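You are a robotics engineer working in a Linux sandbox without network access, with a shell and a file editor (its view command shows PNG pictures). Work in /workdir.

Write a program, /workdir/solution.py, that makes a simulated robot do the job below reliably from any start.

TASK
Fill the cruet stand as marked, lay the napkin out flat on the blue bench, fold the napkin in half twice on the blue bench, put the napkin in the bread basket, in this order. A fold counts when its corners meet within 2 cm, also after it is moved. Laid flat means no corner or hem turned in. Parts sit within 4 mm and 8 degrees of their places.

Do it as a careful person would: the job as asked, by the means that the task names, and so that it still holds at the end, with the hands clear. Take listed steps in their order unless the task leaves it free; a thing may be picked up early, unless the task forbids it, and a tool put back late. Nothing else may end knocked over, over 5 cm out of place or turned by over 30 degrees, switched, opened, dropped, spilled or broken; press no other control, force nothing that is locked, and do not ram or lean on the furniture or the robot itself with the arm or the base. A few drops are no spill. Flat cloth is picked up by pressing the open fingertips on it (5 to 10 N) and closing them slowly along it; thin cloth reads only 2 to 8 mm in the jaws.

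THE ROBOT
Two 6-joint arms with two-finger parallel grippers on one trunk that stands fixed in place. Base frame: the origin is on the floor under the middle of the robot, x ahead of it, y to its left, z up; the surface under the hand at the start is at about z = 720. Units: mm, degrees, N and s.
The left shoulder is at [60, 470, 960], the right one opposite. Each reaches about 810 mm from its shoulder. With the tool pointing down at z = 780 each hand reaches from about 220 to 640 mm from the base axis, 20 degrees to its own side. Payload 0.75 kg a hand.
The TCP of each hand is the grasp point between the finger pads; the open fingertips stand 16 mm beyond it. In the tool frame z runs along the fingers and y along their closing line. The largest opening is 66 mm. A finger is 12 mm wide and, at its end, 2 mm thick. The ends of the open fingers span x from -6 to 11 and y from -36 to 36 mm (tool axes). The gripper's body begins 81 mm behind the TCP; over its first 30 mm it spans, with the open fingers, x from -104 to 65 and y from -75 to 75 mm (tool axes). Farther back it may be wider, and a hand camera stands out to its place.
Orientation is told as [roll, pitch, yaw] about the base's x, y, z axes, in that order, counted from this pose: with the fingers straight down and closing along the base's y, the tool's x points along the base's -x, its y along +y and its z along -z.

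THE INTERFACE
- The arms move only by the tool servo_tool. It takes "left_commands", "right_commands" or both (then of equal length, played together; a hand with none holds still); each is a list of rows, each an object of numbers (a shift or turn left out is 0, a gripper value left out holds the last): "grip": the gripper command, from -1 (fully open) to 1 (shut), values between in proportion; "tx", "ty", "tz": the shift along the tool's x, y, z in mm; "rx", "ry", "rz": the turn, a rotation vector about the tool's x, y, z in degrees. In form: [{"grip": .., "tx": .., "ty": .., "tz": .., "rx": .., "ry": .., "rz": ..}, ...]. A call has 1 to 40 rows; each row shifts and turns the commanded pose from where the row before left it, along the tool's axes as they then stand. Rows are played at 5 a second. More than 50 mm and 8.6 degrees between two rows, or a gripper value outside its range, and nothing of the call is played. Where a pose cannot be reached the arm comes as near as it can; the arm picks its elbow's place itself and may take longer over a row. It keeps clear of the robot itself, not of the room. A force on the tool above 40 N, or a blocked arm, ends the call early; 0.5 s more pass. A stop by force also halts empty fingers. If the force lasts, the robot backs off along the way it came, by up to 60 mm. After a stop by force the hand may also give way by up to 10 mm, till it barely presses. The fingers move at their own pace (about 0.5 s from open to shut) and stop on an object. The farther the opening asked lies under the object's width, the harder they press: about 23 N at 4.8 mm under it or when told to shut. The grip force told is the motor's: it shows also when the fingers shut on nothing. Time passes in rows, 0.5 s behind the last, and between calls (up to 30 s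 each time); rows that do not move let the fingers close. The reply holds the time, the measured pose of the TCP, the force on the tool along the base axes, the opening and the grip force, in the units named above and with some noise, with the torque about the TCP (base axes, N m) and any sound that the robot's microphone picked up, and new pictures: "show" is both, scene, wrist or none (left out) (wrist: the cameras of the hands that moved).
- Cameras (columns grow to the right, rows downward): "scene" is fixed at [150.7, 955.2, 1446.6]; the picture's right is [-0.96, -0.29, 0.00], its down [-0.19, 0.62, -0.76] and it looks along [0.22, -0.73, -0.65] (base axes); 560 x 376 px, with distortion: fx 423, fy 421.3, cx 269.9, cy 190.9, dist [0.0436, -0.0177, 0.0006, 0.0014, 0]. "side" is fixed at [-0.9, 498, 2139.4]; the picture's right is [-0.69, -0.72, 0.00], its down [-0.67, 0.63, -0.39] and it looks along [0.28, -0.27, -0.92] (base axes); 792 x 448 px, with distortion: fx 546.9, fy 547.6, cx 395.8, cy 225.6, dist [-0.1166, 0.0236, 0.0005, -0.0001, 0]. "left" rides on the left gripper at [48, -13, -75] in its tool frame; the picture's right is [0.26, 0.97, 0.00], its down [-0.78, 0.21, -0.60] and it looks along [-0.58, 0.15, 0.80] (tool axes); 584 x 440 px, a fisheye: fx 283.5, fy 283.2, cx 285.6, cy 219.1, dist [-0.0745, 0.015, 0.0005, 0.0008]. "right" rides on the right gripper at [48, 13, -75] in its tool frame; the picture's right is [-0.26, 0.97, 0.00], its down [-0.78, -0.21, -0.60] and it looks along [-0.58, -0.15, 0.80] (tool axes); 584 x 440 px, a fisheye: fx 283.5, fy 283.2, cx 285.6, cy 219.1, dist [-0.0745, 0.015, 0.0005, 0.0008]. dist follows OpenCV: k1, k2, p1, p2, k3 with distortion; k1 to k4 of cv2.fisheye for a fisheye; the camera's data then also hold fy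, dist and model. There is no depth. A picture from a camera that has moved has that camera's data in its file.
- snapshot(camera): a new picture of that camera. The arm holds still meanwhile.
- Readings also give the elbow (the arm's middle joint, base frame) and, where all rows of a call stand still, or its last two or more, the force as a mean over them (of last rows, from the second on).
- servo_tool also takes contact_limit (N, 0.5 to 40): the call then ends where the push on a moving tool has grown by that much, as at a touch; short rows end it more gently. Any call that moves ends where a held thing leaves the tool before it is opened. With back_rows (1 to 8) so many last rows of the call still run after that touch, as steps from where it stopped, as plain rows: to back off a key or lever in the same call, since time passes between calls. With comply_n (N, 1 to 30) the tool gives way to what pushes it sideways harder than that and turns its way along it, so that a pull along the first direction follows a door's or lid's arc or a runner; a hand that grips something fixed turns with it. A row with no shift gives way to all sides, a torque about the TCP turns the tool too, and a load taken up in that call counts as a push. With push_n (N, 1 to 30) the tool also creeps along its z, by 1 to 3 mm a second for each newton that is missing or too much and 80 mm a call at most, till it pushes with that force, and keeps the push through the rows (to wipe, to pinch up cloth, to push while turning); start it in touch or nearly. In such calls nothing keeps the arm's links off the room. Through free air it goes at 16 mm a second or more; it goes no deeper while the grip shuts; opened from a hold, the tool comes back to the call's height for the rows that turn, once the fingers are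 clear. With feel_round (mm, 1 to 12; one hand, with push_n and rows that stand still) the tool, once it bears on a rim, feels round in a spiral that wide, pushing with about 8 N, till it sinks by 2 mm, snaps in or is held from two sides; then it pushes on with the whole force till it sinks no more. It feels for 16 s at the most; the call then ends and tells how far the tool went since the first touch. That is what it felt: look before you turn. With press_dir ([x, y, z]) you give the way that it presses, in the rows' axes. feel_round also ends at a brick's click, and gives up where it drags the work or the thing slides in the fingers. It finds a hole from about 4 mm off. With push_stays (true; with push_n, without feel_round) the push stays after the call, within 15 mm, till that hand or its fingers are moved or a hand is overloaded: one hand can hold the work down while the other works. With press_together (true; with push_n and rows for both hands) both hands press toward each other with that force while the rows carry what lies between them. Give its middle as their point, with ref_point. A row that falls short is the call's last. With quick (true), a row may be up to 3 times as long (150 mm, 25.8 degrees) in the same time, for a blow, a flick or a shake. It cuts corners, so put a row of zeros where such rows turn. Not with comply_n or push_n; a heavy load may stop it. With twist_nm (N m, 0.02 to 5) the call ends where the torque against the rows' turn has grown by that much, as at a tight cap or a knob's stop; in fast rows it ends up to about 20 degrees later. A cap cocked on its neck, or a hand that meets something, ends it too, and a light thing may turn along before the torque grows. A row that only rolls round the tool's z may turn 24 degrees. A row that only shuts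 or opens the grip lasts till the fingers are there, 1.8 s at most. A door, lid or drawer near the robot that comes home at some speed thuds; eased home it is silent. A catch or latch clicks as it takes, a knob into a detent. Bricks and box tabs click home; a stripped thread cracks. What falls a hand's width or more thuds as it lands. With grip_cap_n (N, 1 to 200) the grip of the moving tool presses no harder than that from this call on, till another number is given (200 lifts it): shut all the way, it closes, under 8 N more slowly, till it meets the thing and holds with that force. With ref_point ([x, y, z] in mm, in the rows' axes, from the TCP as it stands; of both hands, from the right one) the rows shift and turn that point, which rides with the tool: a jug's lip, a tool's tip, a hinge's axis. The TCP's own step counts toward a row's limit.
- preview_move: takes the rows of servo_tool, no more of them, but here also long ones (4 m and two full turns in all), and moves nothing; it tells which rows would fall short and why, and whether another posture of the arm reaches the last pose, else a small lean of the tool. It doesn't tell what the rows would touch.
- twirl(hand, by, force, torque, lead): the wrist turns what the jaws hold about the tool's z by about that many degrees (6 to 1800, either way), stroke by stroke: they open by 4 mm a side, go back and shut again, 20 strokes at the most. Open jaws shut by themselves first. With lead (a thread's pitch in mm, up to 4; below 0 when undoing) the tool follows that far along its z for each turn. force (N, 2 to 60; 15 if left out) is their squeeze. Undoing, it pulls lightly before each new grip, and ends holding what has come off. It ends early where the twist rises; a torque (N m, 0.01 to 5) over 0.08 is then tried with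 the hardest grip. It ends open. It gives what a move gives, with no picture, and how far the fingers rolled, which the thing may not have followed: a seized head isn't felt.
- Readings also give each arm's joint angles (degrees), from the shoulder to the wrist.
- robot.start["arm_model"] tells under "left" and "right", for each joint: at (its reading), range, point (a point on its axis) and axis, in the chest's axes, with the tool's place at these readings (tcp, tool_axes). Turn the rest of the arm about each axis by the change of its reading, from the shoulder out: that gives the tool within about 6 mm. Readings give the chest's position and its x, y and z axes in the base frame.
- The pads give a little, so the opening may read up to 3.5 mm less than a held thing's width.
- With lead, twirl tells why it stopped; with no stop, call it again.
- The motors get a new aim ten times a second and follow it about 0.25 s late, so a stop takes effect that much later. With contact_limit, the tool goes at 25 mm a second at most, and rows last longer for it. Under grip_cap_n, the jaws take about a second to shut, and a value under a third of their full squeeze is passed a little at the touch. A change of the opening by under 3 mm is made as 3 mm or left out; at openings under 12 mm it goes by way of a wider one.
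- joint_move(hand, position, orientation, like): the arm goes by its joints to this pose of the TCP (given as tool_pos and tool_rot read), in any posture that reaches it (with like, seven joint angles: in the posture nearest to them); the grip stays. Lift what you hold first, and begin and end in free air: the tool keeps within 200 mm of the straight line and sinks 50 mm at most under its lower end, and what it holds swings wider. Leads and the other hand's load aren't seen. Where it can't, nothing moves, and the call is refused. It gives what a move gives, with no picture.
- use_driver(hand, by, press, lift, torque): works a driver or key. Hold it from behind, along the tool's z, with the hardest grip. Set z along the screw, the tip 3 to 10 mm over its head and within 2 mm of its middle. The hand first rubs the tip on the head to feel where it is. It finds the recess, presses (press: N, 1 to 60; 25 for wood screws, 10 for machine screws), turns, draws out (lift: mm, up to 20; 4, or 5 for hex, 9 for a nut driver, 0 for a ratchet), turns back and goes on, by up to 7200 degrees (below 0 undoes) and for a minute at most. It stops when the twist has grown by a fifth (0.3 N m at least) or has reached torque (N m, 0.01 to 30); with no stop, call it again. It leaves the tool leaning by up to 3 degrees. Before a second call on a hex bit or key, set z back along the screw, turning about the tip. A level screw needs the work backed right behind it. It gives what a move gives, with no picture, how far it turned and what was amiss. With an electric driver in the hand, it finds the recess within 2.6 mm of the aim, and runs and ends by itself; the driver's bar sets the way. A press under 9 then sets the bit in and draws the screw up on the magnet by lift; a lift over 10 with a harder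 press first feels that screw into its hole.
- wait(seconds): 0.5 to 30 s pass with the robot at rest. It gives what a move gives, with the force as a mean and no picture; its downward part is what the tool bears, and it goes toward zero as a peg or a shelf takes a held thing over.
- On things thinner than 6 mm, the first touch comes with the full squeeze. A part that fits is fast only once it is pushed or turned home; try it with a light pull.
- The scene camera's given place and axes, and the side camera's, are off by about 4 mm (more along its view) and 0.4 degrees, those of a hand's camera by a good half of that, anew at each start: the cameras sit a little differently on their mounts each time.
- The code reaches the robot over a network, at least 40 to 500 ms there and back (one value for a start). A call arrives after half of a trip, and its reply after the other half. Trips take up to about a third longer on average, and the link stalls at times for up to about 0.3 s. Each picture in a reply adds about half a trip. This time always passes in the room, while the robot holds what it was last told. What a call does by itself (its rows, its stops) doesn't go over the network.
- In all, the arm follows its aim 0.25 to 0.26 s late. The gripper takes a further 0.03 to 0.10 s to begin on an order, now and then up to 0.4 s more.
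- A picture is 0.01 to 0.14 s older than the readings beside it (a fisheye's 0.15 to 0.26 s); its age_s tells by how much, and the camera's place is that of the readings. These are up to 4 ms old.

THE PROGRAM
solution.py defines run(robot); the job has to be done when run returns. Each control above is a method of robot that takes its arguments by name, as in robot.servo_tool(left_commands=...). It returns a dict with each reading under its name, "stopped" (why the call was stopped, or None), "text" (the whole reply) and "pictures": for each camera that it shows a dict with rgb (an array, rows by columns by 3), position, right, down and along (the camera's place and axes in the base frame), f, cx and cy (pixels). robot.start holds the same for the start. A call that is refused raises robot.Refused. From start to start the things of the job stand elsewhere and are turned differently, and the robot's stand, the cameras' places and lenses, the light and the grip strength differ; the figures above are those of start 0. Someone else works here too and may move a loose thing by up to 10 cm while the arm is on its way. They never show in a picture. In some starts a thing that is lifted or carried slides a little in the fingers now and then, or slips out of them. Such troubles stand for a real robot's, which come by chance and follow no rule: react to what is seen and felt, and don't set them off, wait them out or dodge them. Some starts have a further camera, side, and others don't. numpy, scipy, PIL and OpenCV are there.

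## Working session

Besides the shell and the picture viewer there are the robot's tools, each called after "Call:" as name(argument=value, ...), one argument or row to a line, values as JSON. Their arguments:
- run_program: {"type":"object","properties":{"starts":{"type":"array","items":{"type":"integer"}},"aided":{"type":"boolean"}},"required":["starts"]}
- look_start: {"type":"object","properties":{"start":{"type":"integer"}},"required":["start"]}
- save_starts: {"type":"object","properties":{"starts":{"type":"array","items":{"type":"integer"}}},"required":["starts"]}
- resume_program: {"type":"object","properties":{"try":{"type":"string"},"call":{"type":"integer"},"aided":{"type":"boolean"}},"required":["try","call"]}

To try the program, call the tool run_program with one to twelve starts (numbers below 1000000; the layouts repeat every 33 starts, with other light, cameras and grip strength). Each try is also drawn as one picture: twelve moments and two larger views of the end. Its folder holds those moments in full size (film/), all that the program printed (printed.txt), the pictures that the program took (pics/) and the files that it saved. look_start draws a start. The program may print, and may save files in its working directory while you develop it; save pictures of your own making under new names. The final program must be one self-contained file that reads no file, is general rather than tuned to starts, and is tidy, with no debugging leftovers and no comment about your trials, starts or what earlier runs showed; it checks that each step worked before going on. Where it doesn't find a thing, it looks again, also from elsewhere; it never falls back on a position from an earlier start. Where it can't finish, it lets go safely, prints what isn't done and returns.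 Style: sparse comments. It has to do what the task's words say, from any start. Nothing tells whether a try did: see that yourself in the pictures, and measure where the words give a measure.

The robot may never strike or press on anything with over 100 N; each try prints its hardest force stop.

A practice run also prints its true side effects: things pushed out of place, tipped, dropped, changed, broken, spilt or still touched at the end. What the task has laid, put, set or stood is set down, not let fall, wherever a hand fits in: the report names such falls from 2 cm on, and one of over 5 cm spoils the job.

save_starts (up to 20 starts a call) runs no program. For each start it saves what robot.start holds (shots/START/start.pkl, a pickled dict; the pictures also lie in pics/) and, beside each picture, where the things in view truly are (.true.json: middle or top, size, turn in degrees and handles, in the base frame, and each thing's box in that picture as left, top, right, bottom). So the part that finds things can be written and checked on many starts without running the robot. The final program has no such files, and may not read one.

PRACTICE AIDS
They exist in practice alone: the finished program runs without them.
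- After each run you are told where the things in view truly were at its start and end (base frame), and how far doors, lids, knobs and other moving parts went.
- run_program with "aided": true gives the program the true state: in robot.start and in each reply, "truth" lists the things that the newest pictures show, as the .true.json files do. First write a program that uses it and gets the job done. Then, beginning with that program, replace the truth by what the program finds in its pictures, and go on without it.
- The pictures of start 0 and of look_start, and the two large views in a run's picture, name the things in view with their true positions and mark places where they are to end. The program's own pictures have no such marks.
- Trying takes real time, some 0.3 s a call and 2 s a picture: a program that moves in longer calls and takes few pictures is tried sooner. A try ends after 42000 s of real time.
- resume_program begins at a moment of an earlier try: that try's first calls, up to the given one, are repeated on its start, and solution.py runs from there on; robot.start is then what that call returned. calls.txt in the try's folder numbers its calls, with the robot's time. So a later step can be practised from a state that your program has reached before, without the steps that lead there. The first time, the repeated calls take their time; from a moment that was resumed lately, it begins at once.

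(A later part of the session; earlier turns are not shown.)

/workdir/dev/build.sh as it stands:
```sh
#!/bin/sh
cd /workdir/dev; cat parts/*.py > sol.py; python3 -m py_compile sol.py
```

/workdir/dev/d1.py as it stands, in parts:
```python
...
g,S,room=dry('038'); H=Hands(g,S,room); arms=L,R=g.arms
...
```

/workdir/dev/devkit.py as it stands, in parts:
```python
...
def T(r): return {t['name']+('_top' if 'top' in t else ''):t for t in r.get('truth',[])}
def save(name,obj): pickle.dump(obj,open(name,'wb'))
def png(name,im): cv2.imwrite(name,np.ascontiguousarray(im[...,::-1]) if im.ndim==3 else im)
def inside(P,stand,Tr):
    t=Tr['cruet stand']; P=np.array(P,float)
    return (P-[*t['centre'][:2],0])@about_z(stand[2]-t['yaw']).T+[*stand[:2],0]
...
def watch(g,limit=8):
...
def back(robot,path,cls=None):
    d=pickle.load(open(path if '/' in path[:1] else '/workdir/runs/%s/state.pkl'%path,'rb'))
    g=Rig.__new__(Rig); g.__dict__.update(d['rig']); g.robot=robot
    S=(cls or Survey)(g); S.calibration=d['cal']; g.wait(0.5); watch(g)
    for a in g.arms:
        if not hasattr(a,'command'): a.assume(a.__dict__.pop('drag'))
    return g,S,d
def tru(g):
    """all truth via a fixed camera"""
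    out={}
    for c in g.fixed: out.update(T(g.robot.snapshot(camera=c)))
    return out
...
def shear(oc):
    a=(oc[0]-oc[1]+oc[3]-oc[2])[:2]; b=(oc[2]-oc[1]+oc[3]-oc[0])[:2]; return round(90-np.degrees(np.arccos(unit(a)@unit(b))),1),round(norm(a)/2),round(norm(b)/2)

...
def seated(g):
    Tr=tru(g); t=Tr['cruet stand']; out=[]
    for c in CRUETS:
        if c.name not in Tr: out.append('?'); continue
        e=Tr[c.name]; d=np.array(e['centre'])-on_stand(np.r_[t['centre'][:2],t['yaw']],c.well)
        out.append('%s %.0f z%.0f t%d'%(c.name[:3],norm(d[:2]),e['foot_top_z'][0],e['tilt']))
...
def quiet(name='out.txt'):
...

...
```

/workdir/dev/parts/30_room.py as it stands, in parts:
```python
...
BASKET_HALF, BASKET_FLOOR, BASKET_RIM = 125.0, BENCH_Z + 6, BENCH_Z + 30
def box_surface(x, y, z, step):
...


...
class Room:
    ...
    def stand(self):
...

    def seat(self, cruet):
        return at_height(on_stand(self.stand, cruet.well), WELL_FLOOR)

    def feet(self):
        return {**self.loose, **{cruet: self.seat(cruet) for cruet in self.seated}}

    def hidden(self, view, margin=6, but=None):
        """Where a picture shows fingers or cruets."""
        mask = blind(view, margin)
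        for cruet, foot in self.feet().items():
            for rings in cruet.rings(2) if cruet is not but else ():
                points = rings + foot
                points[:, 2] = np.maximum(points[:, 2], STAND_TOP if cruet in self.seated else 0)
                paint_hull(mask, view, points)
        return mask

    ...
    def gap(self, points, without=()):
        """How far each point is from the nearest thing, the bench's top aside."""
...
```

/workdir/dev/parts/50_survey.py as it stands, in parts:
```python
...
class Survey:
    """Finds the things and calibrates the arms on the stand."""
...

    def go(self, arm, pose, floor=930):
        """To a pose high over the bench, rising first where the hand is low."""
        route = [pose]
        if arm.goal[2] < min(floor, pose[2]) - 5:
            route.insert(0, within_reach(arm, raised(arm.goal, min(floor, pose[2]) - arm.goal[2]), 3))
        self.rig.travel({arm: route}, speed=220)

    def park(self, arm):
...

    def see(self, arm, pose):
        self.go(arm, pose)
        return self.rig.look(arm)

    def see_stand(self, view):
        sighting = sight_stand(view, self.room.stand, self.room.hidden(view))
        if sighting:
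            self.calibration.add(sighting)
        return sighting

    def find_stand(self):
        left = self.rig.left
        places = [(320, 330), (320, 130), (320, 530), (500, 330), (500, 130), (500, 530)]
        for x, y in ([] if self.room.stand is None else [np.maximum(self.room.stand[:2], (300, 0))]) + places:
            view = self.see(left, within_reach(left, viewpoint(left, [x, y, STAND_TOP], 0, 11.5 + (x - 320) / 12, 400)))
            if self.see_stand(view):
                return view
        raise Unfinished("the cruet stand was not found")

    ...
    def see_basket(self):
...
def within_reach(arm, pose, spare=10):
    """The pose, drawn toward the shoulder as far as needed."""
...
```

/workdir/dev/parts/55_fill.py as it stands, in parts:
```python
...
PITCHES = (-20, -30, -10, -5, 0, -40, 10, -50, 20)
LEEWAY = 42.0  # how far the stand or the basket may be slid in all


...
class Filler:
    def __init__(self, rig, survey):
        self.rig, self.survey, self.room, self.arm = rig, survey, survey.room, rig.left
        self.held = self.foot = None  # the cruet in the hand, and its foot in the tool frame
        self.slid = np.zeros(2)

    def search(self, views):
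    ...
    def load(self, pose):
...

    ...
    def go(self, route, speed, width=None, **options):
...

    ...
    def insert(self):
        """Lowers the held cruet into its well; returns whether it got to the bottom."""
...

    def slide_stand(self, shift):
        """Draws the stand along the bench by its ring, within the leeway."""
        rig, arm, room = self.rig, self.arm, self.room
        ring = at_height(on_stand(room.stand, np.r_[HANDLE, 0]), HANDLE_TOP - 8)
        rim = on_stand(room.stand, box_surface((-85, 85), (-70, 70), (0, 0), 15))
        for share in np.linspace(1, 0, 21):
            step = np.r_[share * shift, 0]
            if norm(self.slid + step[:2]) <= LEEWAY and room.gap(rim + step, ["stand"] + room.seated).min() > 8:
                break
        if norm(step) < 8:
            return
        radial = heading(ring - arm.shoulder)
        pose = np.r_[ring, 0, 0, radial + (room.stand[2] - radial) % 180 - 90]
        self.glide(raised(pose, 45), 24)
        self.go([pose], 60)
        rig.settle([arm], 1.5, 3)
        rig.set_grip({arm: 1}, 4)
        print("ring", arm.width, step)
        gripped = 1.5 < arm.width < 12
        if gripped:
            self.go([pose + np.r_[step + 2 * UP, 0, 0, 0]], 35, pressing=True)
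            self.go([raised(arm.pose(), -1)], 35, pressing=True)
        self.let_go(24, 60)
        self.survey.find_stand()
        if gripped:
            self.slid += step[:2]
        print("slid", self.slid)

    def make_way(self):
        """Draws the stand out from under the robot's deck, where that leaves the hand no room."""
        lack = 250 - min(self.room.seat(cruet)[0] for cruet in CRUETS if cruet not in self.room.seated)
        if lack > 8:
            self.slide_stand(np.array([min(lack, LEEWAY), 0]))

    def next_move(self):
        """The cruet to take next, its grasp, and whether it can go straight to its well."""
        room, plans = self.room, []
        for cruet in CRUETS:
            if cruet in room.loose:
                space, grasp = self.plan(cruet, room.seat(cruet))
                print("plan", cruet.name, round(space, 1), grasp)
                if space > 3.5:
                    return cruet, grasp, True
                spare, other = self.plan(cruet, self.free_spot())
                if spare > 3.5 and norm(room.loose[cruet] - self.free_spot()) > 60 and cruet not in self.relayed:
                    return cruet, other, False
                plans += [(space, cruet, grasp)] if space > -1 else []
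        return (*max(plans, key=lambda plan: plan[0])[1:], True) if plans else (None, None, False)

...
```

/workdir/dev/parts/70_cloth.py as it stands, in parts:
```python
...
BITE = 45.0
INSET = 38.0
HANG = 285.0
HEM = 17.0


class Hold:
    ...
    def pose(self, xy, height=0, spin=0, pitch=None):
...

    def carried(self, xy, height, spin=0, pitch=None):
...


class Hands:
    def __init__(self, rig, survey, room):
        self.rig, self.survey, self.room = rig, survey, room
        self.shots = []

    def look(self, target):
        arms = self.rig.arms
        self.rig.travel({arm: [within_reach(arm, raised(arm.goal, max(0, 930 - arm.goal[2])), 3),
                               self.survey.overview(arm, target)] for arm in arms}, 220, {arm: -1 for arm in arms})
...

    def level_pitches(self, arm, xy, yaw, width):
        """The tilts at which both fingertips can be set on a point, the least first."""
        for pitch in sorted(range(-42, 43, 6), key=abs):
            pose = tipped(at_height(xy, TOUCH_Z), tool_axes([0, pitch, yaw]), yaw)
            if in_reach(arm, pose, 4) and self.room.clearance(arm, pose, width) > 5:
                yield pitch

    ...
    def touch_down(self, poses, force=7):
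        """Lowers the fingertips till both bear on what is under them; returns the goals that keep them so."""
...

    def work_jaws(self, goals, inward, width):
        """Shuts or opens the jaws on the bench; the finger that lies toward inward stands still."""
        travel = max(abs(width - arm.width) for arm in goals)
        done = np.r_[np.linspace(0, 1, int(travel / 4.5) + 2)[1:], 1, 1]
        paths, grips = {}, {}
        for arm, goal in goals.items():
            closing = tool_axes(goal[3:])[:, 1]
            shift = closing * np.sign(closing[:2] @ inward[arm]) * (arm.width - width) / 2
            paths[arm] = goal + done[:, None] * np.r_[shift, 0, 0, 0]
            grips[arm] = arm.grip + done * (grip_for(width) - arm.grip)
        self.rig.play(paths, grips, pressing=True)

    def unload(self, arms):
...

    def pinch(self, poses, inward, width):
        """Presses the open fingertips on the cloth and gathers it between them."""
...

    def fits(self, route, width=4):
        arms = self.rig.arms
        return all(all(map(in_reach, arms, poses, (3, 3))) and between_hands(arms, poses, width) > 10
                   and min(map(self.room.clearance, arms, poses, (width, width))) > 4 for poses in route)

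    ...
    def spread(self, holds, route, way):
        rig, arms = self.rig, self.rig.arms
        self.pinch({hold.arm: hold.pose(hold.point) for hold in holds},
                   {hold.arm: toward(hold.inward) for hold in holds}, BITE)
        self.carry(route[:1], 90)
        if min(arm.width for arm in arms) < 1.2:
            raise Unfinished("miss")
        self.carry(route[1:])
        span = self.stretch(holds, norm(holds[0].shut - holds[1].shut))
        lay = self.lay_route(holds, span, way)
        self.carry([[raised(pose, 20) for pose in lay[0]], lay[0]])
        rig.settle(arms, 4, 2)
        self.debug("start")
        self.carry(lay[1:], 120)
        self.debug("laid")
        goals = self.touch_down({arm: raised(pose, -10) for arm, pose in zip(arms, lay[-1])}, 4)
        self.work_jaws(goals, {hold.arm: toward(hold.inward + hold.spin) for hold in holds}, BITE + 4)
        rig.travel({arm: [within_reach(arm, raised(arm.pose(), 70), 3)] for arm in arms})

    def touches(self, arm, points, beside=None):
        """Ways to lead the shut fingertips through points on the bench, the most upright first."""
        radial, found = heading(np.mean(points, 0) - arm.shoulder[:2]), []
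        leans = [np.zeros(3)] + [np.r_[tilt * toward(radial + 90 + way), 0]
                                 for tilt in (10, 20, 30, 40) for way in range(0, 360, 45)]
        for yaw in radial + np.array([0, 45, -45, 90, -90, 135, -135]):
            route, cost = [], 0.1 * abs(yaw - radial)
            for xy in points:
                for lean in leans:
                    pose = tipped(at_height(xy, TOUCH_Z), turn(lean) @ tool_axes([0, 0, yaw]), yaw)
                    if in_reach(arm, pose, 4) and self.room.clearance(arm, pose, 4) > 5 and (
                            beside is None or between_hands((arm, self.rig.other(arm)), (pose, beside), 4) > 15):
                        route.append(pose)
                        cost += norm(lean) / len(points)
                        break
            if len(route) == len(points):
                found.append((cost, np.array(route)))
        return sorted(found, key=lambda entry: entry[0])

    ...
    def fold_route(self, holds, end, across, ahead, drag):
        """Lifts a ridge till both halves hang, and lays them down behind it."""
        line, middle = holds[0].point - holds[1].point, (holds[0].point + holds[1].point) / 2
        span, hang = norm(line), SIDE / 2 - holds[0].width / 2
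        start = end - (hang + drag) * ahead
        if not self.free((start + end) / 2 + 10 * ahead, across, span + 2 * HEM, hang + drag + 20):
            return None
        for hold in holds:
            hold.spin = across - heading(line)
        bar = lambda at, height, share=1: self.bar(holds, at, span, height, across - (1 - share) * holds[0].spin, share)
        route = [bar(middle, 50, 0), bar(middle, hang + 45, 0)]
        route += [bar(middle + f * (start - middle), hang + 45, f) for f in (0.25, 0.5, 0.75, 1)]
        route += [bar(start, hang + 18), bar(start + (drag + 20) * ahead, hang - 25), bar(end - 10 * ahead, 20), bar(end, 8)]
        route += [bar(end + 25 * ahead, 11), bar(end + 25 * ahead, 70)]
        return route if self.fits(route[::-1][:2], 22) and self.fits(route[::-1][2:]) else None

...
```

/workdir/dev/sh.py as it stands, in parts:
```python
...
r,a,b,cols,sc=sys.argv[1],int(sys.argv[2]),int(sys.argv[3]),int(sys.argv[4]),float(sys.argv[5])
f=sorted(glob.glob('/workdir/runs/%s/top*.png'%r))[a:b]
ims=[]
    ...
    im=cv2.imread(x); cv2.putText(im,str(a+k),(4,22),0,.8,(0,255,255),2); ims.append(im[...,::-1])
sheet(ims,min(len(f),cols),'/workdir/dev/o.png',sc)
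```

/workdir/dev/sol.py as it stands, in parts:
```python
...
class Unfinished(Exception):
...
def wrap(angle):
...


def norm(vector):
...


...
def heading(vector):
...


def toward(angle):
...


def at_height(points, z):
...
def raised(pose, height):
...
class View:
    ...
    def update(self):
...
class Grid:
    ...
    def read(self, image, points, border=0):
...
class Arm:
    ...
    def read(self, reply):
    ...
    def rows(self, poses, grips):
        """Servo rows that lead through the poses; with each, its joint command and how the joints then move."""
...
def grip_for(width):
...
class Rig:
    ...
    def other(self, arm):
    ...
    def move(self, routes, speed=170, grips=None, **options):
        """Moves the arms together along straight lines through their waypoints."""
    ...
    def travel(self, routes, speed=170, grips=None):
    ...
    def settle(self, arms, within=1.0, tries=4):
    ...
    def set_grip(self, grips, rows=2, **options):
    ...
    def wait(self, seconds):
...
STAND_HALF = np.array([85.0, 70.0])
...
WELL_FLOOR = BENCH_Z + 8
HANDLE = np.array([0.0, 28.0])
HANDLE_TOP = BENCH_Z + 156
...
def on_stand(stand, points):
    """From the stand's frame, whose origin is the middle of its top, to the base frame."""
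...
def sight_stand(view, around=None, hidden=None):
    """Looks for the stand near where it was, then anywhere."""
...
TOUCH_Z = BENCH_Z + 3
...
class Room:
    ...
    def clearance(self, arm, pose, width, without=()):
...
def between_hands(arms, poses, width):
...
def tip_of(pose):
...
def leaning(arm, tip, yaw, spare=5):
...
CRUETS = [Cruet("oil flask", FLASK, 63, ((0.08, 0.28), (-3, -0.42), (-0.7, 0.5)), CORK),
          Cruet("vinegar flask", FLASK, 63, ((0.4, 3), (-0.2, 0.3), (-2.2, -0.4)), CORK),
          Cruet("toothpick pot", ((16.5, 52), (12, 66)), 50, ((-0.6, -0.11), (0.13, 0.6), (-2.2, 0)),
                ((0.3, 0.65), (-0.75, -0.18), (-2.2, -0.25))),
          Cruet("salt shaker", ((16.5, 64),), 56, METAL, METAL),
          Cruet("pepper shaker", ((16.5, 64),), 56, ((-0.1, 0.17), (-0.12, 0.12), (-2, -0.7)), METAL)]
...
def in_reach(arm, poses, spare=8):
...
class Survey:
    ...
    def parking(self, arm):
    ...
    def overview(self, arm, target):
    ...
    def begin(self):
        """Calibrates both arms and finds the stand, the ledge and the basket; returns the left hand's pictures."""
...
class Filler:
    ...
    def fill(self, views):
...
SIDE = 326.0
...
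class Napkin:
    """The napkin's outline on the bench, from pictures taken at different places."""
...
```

View /workdir/start0/pics/000_side.png

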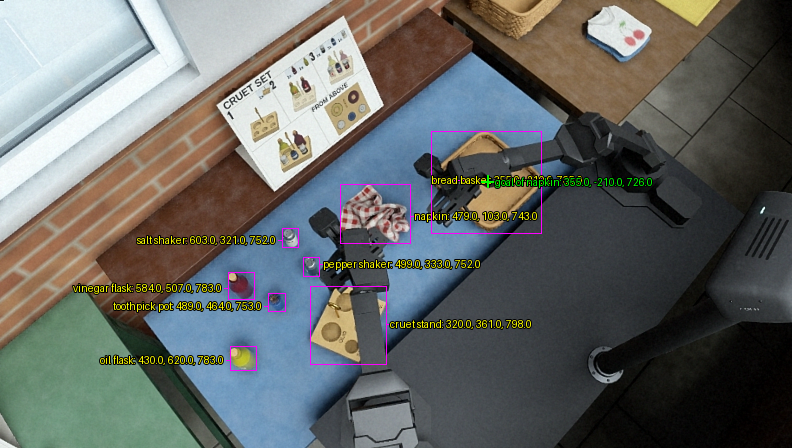

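```bash
cd /workdir
cd dev; mkdir -p old; mv a?.py b?.py c?.py d1.py e?.py old_70.py old/; cp parts/70_cloth.py old/70_v2.py; cp parts/55_fill.py old/55_v1.py; cp parts/60_napkin.py old/60_v2.py
cat > parts/52_mover.py <<'E'


# ---------------------------------------------------------------- making room on the bench

ZONE = 250.0  # the napkin needs the bench clear this far to each side
LEEWAY = 40.0  # how far from its place the stand may be left


class Mover:
    """Slides the stand and the basket along the bench, and keeps count so that they can be put back."""

    def __init__(self, rig, survey):
        self.rig, self.survey, self.room = rig, survey, survey.room
        self.stand_shift, self.basket_shift = np.zeros(2), np.zeros(2)

    def draw(self, arm, pose, width, step):
        """Grips from above and draws the thing along; returns how far it went in the hand."""
        rig = self.rig
        step = np.r_[step, 0, 0, 0, 0]
        self.survey.go(arm, raised(pose, 50), width)
        rig.travel({arm: [pose]}, 60)
        rig.settle([arm], 1.5, 3)
        rig.set_grip({arm: 1}, 4)
        start = arm.pose()
        print("draw", arm.width, step[:2])
        if 1.5 < arm.width < width - 6:
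            rig.move({arm: [raised(pose + step, 1)]}, 45, pressing=True)
            rig.move({arm: [raised(arm.pose(), -1)]}, 45, pressing=True)
        moved = (arm.pose() - start)[:2]
        rig.set_grip({arm: grip_for(width)}, 4)
        rig.travel({arm: [within_reach(arm, raised(arm.goal, 60), 2)]}, 70)
        return moved

    def slide_stand(self, step):
        arm, room = self.rig.left, self.room
        ring = at_height(on_stand(room.stand, np.r_[HANDLE, 0]), HANDLE_TOP - 8)
        radial = heading(ring - arm.shoulder)
        moved = self.draw(arm, np.r_[ring, 0, 0, radial + (room.stand[2] - radial) % 180 - 90], 24, step)
        self.stand_shift += moved
        self.survey.find_stand(room.stand + np.r_[moved, 0])

    def slide_basket(self, step):
        arm, room = self.rig.right, self.room
        rim = room.basket[:2] + (BASKET_HALF - 7) * toward(room.basket[2] - 90)
        moved = self.draw(arm, np.r_[rim, BASKET_RIM + 2, 0, 0, room.basket[2]], 34, step)
        self.basket_shift += moved
        room.basket = room.basket + np.r_[moved, 0]
        self.survey.see_basket()

    def free_step(self, step):
        """As much of a shift as the stand has room for."""
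        room = self.room
        rim = on_stand(room.stand, box_surface((-85, 85), (-70, 70), (0, 0), 15))
        feet = np.array([foot + np.r_[-cruet.radius, 0, cruet.height - 30] for cruet, foot in room.feet().items()
                         if cruet in room.seated] + [rim[0]])
        points = np.vstack([rim, feet])
        gaps = [room.gap(points + np.r_[share * step, 0], ["stand"] + room.seated).min() for share in np.linspace(0, 1, 21)]
        return step * (np.argmin(np.r_[np.array(gaps) > min(8, gaps[0] - 0.5), False]) - 1) / 20

    def make_room(self):
        room, square = self.room, np.array([[1, 1, 0], [1, -1, 0], [-1, 1, 0], [-1, -1, 0]])
        for _ in range(3):
            lack = ZONE - on_stand(room.stand, square * np.r_[STAND_HALF, 0])[:, 1].min()
            if lack > 15:
                self.slide_stand(self.free_step(np.array([0, lack])))
        for _ in range(3):
            lack = ZONE + room.basket[1] + BASKET_HALF * np.abs(toward(room.basket[2])).sum()
            if lack > 15:
                self.slide_basket(np.array([0, -lack]))

    def put_back(self):
        for _ in range(4):
            if abs(self.basket_shift[1]) > 8:
                self.survey.see_basket()
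                self.slide_basket(-self.basket_shift)
        self.survey.park(self.rig.right)
        for _ in range(4):
            if abs(self.stand_shift[1]) > 8:
                self.survey.find_stand()
                self.slide_stand(self.free_step(np.array([0, -self.stand_shift[1]])))
        self.survey.park(self.rig.left)
        if norm(self.basket_shift) > 45 or norm(self.stand_shift) > 48:
            raise Unfinished("the stand or the basket is not back in its place")
E
python3 - <<'E'
import re
p='/workdir/dev/parts/50_survey.py'; s=open(p).read()
s=s.replace('''    def go(self, arm, pose, floor=930):''','''    def go(self, arm, pose, width=None, floor=930):''')
s=s.replace('''        self.rig.travel({arm: route}, speed=220)
''','''        if pose[2] < floor - 5:
            route.insert(-1, within_reach(arm, raised(pose, floor - pose[2]), 3))
        self.rig.travel({arm: route}, 220, width and {arm: grip_for(width)})
''')
s=s.replace('''        if arm.goal[2] < min(floor, pose[2]) - 5:
            route.insert(0, within_reach(arm, raised(arm.goal, min(floor, pose[2]) - arm.goal[2]), 3))''','''        if arm.goal[2] < floor - 5:
            route.insert(0, within_reach(arm, raised(arm.goal, floor - arm.goal[2]), 3))''')
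s=s.replace('''        """To a pose high over the bench, rising first where the hand is low."""''','''        """To a pose by a way that leads over everything on the bench."""''')
s=s.replace('''    def see(self, arm, pose):
        self.go(arm, pose)''','''    def see(self, arm, pose):
        self.go(arm, pose, 66, 910)''')
s=s.replace('''    def see_stand(self, view):
        sighting = sight_stand(view, self.room.stand, self.room.hidden(view))''','''    def see_stand(self, view, around=None):
        around = self.room.stand if around is None else around
        sighting = sight_stand(view, around, self.room.hidden(view, stand=around))''')
s=s.replace('''    def find_stand(self):
        left = self.rig.left''','''    def find_stand(self, around=None):
        left, around = self.rig.left, self.room.stand if around is None else around''')
s=s.replace('''([] if self.room.stand is None else [np.maximum(self.room.stand[:2], (300, 0))])''','''([] if around is None else [np.maximum(around[:2], (300, 0))])''')
s=s.replace("if self.see_stand(view):\n                return view","if self.see_stand(view, around):\n                return view")
open(p,'w').write(s)
p='/workdir/dev/parts/30_room.py'; s=open(p).read()
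s=s.replace('''    def seat(self, cruet):
        return at_height(on_stand(self.stand, cruet.well), WELL_FLOOR)

    def feet(self):
        return {**self.loose, **{cruet: self.seat(cruet) for cruet in self.seated}}

    def hidden(self, view, margin=6, but=None):''','''    def seat(self, cruet, stand=None):
        return at_height(on_stand(self.stand if stand is None else stand, cruet.well), WELL_FLOOR)

    def feet(self, stand=None):
        return {**self.loose, **{cruet: self.seat(cruet, stand) for cruet in self.seated}}

    def hidden(self, view, margin=6, but=None, stand=None):''')
s=s.replace('''        for cruet, foot in self.feet().items():
            for rings in''','''        for cruet, foot in self.feet(stand).items():
            for rings in''')
open(p,'w').write(s)
p='/workdir/dev/parts/55_fill.py'; s=open(p).read()
a=s.index('    def slide_stand'); b=s.index('    def next_move')
s=s[:a]+'''    def make_way(self):
        """Draws the stand out from under the robot's deck, where that leaves the hand no room."""
        lack = 250 - min(self.room.seat(cruet)[0] for cruet in CRUETS if cruet not in self.room.seated)
        step = self.mover.free_step(np.array([np.clip(lack, 0, LEEWAY - self.mover.stand_shift[0]), 0]))
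        if step[0] > 8:
            self.mover.slide_stand(step)

'''+s[b:]
s=s.replace("LEEWAY = 42.0  # how far the stand or the basket may be slid in all\n","")
s=s.replace("def __init__(self, rig, survey):\n        self.rig, self.survey, self.room, self.arm = rig, survey, survey.room, rig.left","def __init__(self, rig, survey, mover):\n        self.rig, self.survey, self.mover, self.room, self.arm = rig, survey, mover, survey.room, rig.left")
s=s.replace("        self.slid = np.zeros(2)\n","")
open(p,'w').write(s)
E
cat >> devkit.py <<'E'

import glob,os
class Dev:
    """builds the job's objects, fresh or from the checkpoint that matches robot.start"""
    def __init__(s,robot,old=None):
        s.g=g=Rig(robot); watch(g); s.S=Survey(g); s.room=s.S.room; s.M=Mover(g,s.S); s.F=Filler(g,s.S,s.M); s.H=Hands(g,s.S)
        s.k=0; s.log=[]; s.label='start'; s.ref=None; s.F.debug=lambda *a:None; s.H.debug=s.debug; s.pics=(); s.aided='truth' in robot.start
        t=robot.start['time_s']
        if old:
            d=pickle.load(open('/workdir/runs/%s/state.pkl'%old,'rb')); s.restore(dict(arms=d['rig']['arms'],cal=d['cal'],room=d['room'],ref=(d['room'].stand,d['T0']),shifts=(np.zeros(2),np.zeros(2)),label='filled'))
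        elif t>1:
            for f in sorted(glob.glob('/workdir/runs/*/ck_%.1f_*.pkl'%t)):
                d=pickle.load(open(f,'rb'))
                if np.abs(d['arms'][0].joints-g.left.joints).max()+np.abs(d['arms'][1].joints-g.right.joints).max()<0.5: s.restore(d); break
            else: raise SystemExit('no checkpoint')
    def restore(s,d):
        C=s.S.calibration; C.places=d['cal'].places; C.sightings=d['cal'].sightings
        for a,b in zip(s.g.arms,d['arms']): a.__dict__.update(b.__dict__)
        for sg,_ in C.sightings: sg.view.arm=getattr(s.g,sg.view.arm.name)
        by={c.name:c for c in CRUETS}; r=d['room']
        s.room.ledge,s.room.basket,s.room.loose,s.room.seated=r.ledge,r.basket,{by[c.name]:f for c,f in r.loose.items()},[by[c.name] for c in r.seated]
        s.M.stand_shift,s.M.basket_shift=d['shifts']; s.ref=d['ref']; s.label=d['label']; s.g.wait(0.5)
    def ck(s,label):
        s.g.wait(0.5); s.label=label
        for sg,_ in s.S.calibration.sightings: sg.view.rgb=sg.view.rgb[:1,:1]; sg.view.__dict__.pop('tones',None)
        save('ck_%.1f_%s.pkl'%(s.g.reply['time_s'],label),dict(arms=s.g.arms,cal=s.S.calibration,room=s.room,ref=s.ref,shifts=(s.M.stand_shift,s.M.basket_shift),label=label))
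    def mark(s):
        if s.aided: s.ref=(s.room.stand.copy(),tru(s.g))
    def true(s,reply=None):
        if not s.aided: return None
        t=T(reply or {}).get('napkin')
        for c in s.g.fixed+['left','right']:
            t=t or T(s.g.robot.snapshot(camera=c)).get('napkin')
        s.t=t
        return inside(t['own_corners'],*s.ref) if t else None
    def say(s,tag,reply=None):
        oc=s.true(reply)
        if oc is not None: print('%4d'%s.g.reply['time_s'],tag,(oc-[0,0,720]).round().astype(int).tolist(),s.t['lies_open'],'top',int(s.t['top_z']-720),'shear',shear(oc) if s.t['lies_open']>.8 else gaps(oc))
        return oc
    def put(s,im,tag=''):
        im=np.ascontiguousarray(im); cv2.putText(im,'%d %s'%(s.k,tag),(40,34),0,.8,(255,255,0),2); png('top%02d.png'%s.k,im); s.k+=1
    def debug(s,tag,N=None,marks=()):
        if N is not None:
            oc=s.say('pic%d %s'%(s.k,tag)); s.put(draw(N,oc,(170,-260),(690,260),marks,view=-1),tag)
            vs=[copy.copy(v) for v in N.views]
            for v in vs: v.__dict__.pop('tones',None); v.arm=copy.copy(v.arm)
            save('look%02d.pkl'%(s.k-1),dict(views=vs,oc=oc,room=s.room,t=getattr(s,'t',None))); s.ck('look%d'%(s.k-1))
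        elif tag in s.pics: s.say(tag); s.put(s.g.look('scene').rgb,tag)
        elif tag in s.says: s.say(tag)
    says=()
E
cat > ck.py <<'E'
import sys,glob,re
for d in sorted(glob.glob('/workdir/runs/%s*'%sys.argv[1])):
    calls=[l.split() for l in open(d+'/calls.txt') if l[:1].isdigit()]; out=[]
    for t,l in sorted((float(re.findall(r'ck_([\d.]+)_',f)[0]),f.split('_')[-1][:-4]) for f in glob.glob(d+'/ck_*')):
        c=[c for c in calls if c[2]=='wait' and abs(float(c[1])-t)<0.35]
        if len(sys.argv)<3 or any(a==l for a in sys.argv[2:]): out.append('%s:%s'%(l,c[-1][0] if c else '?'))
    print(d.split('/')[-1],*out)
E
grep -n "wait" ../runs/055_start0/calls.txt | head -3; grep -n "print\|stroke" ../runs/052_start0/solution.py | head -20; cat ../runs/052_start0/printed.txt | head -30
```

```text
3:3 5.0 s wait
6:6 10.5 s wait
9:9 14.4 s wait
6:    H.stroke({L:[a,a+10*d],R:[b,b-10*d]},5); N,oc=shot(); print(shear(oc)); keep(g,S,'s1.pkl',T0=T0)
13:    H.fold(*H.plan_fold(np.array([l-12*u,r+12*u]),66,H.first_places())); N,oc=shot(); print(gaps(oc)); keep(g,S,T0=T0)
lags [array([3.1, 5.2]), array([-2.3, -1.9])]
lags [array([-0.9,  0. ]), array([ 0.6, -0. ])]
free [[616, -89, 722], [292, -67, 725], [300, 256, 725], [627, 229, 721]] 0.97 733.0 
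(np.float64(-2.5), 326, 321)
fold (array([424.8, 142.8]), 5, array([-0.1,  1. ]), 60) [(-92, 0), (88, 0)]
touch [array([ 0. , -0.2,  2.1]), array([0.9, 0.8, 0.8])]
pinch [(2.5, array([463.7, 232. , 727.6])), (1.9, array([453.8, -64.9, 726.6]))]
[2.5, 1.9]
start [[272, -55, 727], [283, -49, 737], [602, -8, 734], [589, -16, 741]] 0.12 894.0 
laid [[265, -1, 724], [269, 25, 728], [593, 20, 721], [581, 19, 721]] 0.45 752.0 
free [[264, 1, 725], [270, 27, 728], [593, 20, 721], [581, 19, 721]] 0.48 742.0 
{(1, 0): [6, 26, 3], (3, 2): [-12, -1, 0]}
```

```bash
cd /workdir/dev; ls parts; grep -n "def go" -A10 parts/50_survey.py; grep -n "def make_way" -A8 parts/55_fill.py; grep -c "class Dev" devkit.py; ls ../runs | tail -3
```

```text
10_base.py
20_stand.py
30_room.py
40_things.py
50_survey.py
52_mover.py
55_fill.py
60_napkin.py
70_cloth.py
42:    def go(self, arm, pose, width=None, floor=930):
43-        """To a pose by a way that leads over everything on the bench."""
44-        route = [pose]
45-        if arm.goal[2] < floor - 5:
46-            route.insert(0, within_reach(arm, raised(arm.goal, floor - arm.goal[2]), 3))
47-        if pose[2] < floor - 5:
48-            route.insert(-1, within_reach(arm, raised(pose, floor - pose[2]), 3))
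49-        self.rig.travel({arm: route}, 220, width and {arm: grip_for(width)})
50-
51-    def park(self, arm):
52-        self.go(arm, self.parking(arm))
210:    def make_way(self):
211-        """Draws the stand out from under the robot's deck, where that leaves the hand no room."""
212-        lack = 250 - min(self.room.seat(cruet)[0] for cruet in CRUETS if cruet not in self.room.seated)
213-        step = self.mover.free_step(np.array([np.clip(lack, 0, LEEWAY - self.mover.stand_shift[0]), 0]))
214-        if step[0] > 8:
215-            self.mover.slide_stand(step)
216-
217-    def next_move(self):
218-        """The cruet to take next, its grasp, and whether it can go straight to its well."""
1
055_start5
055_start7
055_start9
```

```bash
cd /workdir/dev; python3 - <<'E'
p='parts/70_cloth.py'; s=open(p).read()
a=s.index('class Hands:'); b=s.index('    def level_pitches')
s=s[:a]+'''class Lost(Exception):
    pass


class Hands:
    def __init__(self, rig, survey):
        self.rig, self.survey, self.room = rig, survey, survey.room
        self.middle = 0

    def look(self, target):
        arms = self.rig.arms
        self.rig.travel({arm: [within_reach(arm, raised(arm.goal, max(0, 930 - arm.goal[2])), 3),
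                               self.survey.overview(arm, target)] for arm in arms}, 220, {arm: -1 for arm in arms})
        return [self.rig.look(arm) for arm in arms]

    def see(self):
        napkin = Napkin(self.look(np.array([430.0, 0])), self.room)
        self.debug("look", napkin)
        return napkin

'''+s[b:]
s=s.replace('''    def work_jaws(self, goals, inward, width):
        """Shuts or opens the jaws on the bench; the finger that lies toward inward stands still."""''','''    def work_jaws(self, goals, inward, width, draw=0):
        """Shuts or opens the jaws on the bench; the finger that lies toward inward stands still, or draws back."""''')
s=s.replace("* (arm.width - width) / 2\n","* ((arm.width - width) / 2 - draw)\n")
a=s.index('    def fits('); b=s.index('    def touches(')
s=s[:a]+'''    def fits(self, holds, route, width=4):
        arms = [hold.arm for hold in holds]
        return all(all(in_reach(arm, pose, 3) and self.room.clearance(arm, pose, width) > 4 for arm, pose in zip(arms, poses))
                   and (len(arms) == 1 or between_hands(arms, poses, width) > 10) for poses in route)

    def carry(self, holds, route, speed=150, **options):
        stopped = self.rig.move({hold.arm: poses for hold, poses in zip(holds, zip(*route))}, speed, **options)
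        if stopped or min(hold.arm.width for hold in holds) < 0.6:
            print("lost", stopped, [hold.arm.width for hold in holds])
            raise Lost()

    def put_down(self):
        """Lowers whatever cloth is still held to the bench and lets go."""
        rig = self.rig
        holding = [arm for arm in rig.arms if arm.grip > 0 and arm.width > 0.6]
        for arm in rig.arms:
            if arm not in holding:
                self.survey.go(arm, self.survey.parking(arm), 66)
        routes = {}
        for arm in holding:
            tip = tip_of(arm.pose())
            xy = tip[:2] if len(holding) == 2 else np.array([400, 110 * arm.side])
            routes[arm] = [leaning(arm, at_height(np.maximum(xy, (290, -999)), z), arm.goal[5])
                           for z in (tip[2], TOUCH_Z + 25)]
        if routes:
            rig.move(routes, 120)
            rig.set_grip({arm: grip_for(40) for arm in holding})
            rig.travel({arm: [within_reach(arm, raised(arm.pose(), 70), 3)] for arm in holding})

    def bar(self, holds, middle, span, height, across=90, share=1):
        """Poses for both hands with their fingertips on a level line, by that share turned for laying."""
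        return [hold.carried(np.asarray(middle) + hold.arm.side * span / 2 * toward(across), height, share * hold.spin,
                             hold.pitch + share * (hold.last_pitch - hold.pitch)) for hold in holds]

    def lay_route(self, holds, span, way, hang=HANG):
        """From hanging to lying; it drags the hem a little where it first touches."""
        bar = lambda x, height: self.bar(holds, [x, 0], span, height)
        for last in range(590, 500, -15) if way > 0 else range(265, 340, 10):
            pitches = [next(self.level_pitches(hold.arm, [last, hold.arm.side * span / 2], hold.yaw + hold.spin, 25), None)
                       for hold in holds]
            if None in pitches:
                continue
            for hold, pitch in zip(holds, pitches):
                hold.last_pitch = pitch
            for first in range(215, 260, 15) if way > 0 else range(625, 540, -15):
                route = [bar(first, hang + 15), bar(first + way * 70, hang - 28), bar(last, 30)]
                if self.fits(holds, route):
                    return route
        return None

    def land(self, holds, poses):
        """Sets the pinched tips down moving backward, so that they trail outward, and unrolls the pinch."""
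        rig = self.rig
        inward = {hold.arm: toward(hold.inward + hold.spin) for hold in holds}
        back = lambda hold, pose, by, height: hold.pose(tip_of(pose)[:2] + by * inward[hold.arm], height, hold.spin,
                                                        hold.last_pitch)
        rig.settle(list(inward), 3, 2)
        self.carry(holds, [[back(hold, pose, by, height) for hold, pose in zip(holds, poses)]
                           for by, height in ((2, 18), (BACK, 3))], 40, pressing=True)
        goals = self.touch_down({hold.arm: back(hold, pose, BACK, 0) for hold, pose in zip(holds, poses)}, 4)
        self.debug("landed")
        self.work_jaws(goals, inward, BITE + 4, BACK)
        self.unload(inward)
        rig.travel({arm: [within_reach(arm, raised(arm.pose(), 70), 3)] for arm in inward})

    def take(self, holds):
        self.pinch({hold.arm: hold.pose(hold.point) for hold in holds},
                   {hold.arm: toward(hold.inward) for hold in holds}, BITE)

    def corner_holds(self, arm, corner, count=6):
        return self.holds(arm, corner.tip + INSET * toward(corner.inward), corner.inward,
                          leeway=(0, 15, -15, 30, -30, 45, -45))[:count]

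    def plan_spread(self, corners, body):
        arms = self.rig.arms
        way = 1 if wrap(heading(body - corners[1].tip) - heading(corners[0].tip - corners[1].tip)) > 0 else -1
        for holds in itertools.islice(self.pairs(list(map(self.corner_holds, arms, corners))), 8):
            for hold, corner in zip(holds, corners):
                hold.spin = wrap(90 + 90 * way + hold.arm.side * way * 45 - corner.inward)
            if not self.lay_route(holds, 250, way):
                continue
            line, middle = holds[0].shut - holds[1].shut, (holds[0].shut + holds[1].shut) / 2
            route = [self.bar(holds, middle + f * ([420, 0] - middle), norm(line) - 6 * f, 60 + 280 * f,
                              heading(line) + f * wrap(90 - heading(line)), f) for f in np.linspace(0, 1, 5)]
            if self.fits(holds, route):
                return holds, route, way
        return None

    def stretch(self, holds, span):
        arms = self.rig.arms
        for want in np.arange(span + 6, 345, 12):
            self.carry(holds, [self.bar(holds, [420, 0], want, 340)], 60, pressing=True)
            span = norm(tip_of(arms[0].pose()) - tip_of(arms[1].pose()))
            if want - span > 5:
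                break
        print("span", span.round(), [arm.width for arm in arms])
        return span - 2

    def spread(self, holds, route, way):
        """Lifts the napkin by two tips, draws it taut between them and lays it out."""
        self.take(holds)
        self.carry(holds, route[:1], 90)
        self.carry(holds, route[1:])
        span = self.stretch(holds, norm(holds[0].shut - holds[1].shut))
        lay = self.lay_route(holds, span, way)
        if lay is None:
            raise Lost()
        self.carry(holds, [[raised(pose, 30) for pose in lay[0]], lay[0]])
        self.rig.settle(self.rig.arms, 4, 2)
        self.debug("start")
        self.carry(holds, lay[1:], 120)
        self.debug("laid")
        self.land(holds, lay[-1])

    def plan_trail(self, corner):
        options = sorted((entry for arm in self.rig.arms for entry in self.corner_holds(arm, corner)), key=lambda entry: entry[0])
        for _, hold in options:
            side = hold.arm.side
            first = np.array([290.0, -150 * side])
            for last in np.array([[570, 220], [570, 180], [570, 140], [520, 140]]) * [1, side]:
                hold.spin = wrap(heading(first - last) - hold.inward)
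                hold.last_pitch = next(self.level_pitches(hold.arm, last, hold.yaw + hold.spin, 50), None)
                if hold.last_pitch is None:
                    continue
                above = np.array([400.0, 0])
                route = [[hold.carried(hold.shut, 60)], [hold.carried(hold.shut + 0.5 * (above - hold.shut), 300)],
                         [hold.carried(above, 450, hold.spin / 2, 0)], [hold.carried(first, 440, hold.spin, 0)],
                         [hold.carried(first + 0.2 * (last - first), 340, hold.spin, 0)],
                         [hold.carried(last, 30, hold.spin, hold.last_pitch)]]
                if self.fits([hold], route):
                    return [hold], route
        return None

    def trail(self, holds, route):
        """Lifts the napkin by one tip till it hangs, and draws it out across the bench."""
        self.survey.park(self.rig.other(holds[0].arm))
        self.take(holds)
        self.carry(holds, route[:1], 90)
        self.carry(holds, route[1:4])
        self.debug("start")
        self.carry(holds, route[4:], 130)
        self.land(holds, route[-1])

    def open_out(self, napkin, last):
        """One step toward a flat napkin; last holds the points where the step before let go."""
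        def worth(corner):
            trailing = min([norm(corner.tip - point) for point in last], default=0) > 200
            return np.clip(corner.trueness, 0, 0.8) + 0.3 * (corner.opening < 105) + 0.3 * trailing

        corners = sorted(napkin.corners, key=worth, reverse=True)
        pairs = [pair for pair in itertools.permutations(corners[:6], 2) if 150 < norm(pair[0].tip - pair[1].tip) < 350]
        pairs.sort(key=lambda pair: -sum(map(worth, pair)) - norm(pair[0].tip - pair[1].tip) / 600
                   + abs(wrap(heading(pair[0].tip - pair[1].tip) - 90)) / 600)
        for pair in pairs if last or napkin.area > 0.4 * SIDE ** 2 else ():
            plan = self.plan_spread(pair, napkin.middle)
            if plan:
                print("spread", [(c.tip.round().tolist(), round(c.trueness, 2)) for c in pair], plan[2],
                      [(round(h.inward - c.inward), h.pitch, round(h.spin)) for h, c in zip(plan[0], pair)])
                self.spread(*plan)
                return [tip_of(arm.goal)[:2] for arm in self.rig.arms]
        for corner in corners:
            plan = self.plan_trail(corner)
            if plan:
                print("trail", corner.tip.round(), round(corner.trueness, 2), plan[0][0].arm.name)
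                self.trail(*plan)
                return [tip_of(plan[0][0].arm.goal)[:2]]
        raise Unfinished("the napkin lies where it cannot be picked up")

'''+s[b:]
s=s.replace("HEM = 17.0\n","HEM = 17.0\nBACK = 16.0\n")
s=s.replace("self.fits(route[::-1][:2], 22) and self.fits(route[::-1][2:])","self.fits(holds, route[::-1][:2], 22) and self.fits(holds, route[::-1][2:])")
s=s.replace("self.carry(route[","self.carry(holds, route[")
open(p,'w').write(s)
E
./build.sh; cat > ../solution.py <<'E'
import sys; sys.path.insert(0,'/workdir/dev')
from devkit import *
def run(robot):
    D=Dev(robot); g,S,M,F,H=D.g,D.S,D.M,D.F,D.H; err=''
    with quiet():
        try:
            V=S.begin(); D.mark(); F.fill(V); print(seated(g)); D.ck('filled')
            S.park(g.left); S.see_basket(); S.park(g.right); S.find_stand(); M.make_room(); print(seated(g),D.room.stand,D.room.basket); D.ck('room')
            last=[]; H.debug=D.debug; D.says=('laid',)
            for k in range(8):
                N=H.see()
                try: last=H.open_out(N,last)
                except Lost: H.put_down()
            H.see(); M.put_back(); print(seated(g),M.stand_shift,M.basket_shift)
        except Unfinished as e: err=str(e)
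    print(err)
E
cat > grid.py <<'E'
"""grid.py RUNPREFIX a b scale : one row per start"""
import sys,glob,cv2,numpy as np
a,b,sc=int(sys.argv[2]),int(sys.argv[3]),float(sys.argv[4]); rows=[]
for d in sorted(sum([glob.glob('/workdir/runs/%s*'%p) for p in sys.argv[1].split(',')],[])):
    f=sorted(glob.glob(d+'/top*.png'))[a:b if b else None]; n=int(520*sc)
    ims=[cv2.resize(cv2.imread(x),(n,n),interpolation=cv2.INTER_AREA) for x in f]
    if ims:
        r=np.hstack(ims); cv2.putText(r,d.split('start')[-1],(2,n-4),0,.6,(0,255,255),2); rows.append(r)
w=max(r.shape[1] for r in rows)
cv2.imwrite('/workdir/dev/o.png',np.vstack([np.pad(r,((0,0),(0,w-r.shape[1]),(0,0))) for r in rows]))
E
python3 -c "import devkit"
```

```text
(no output)
```

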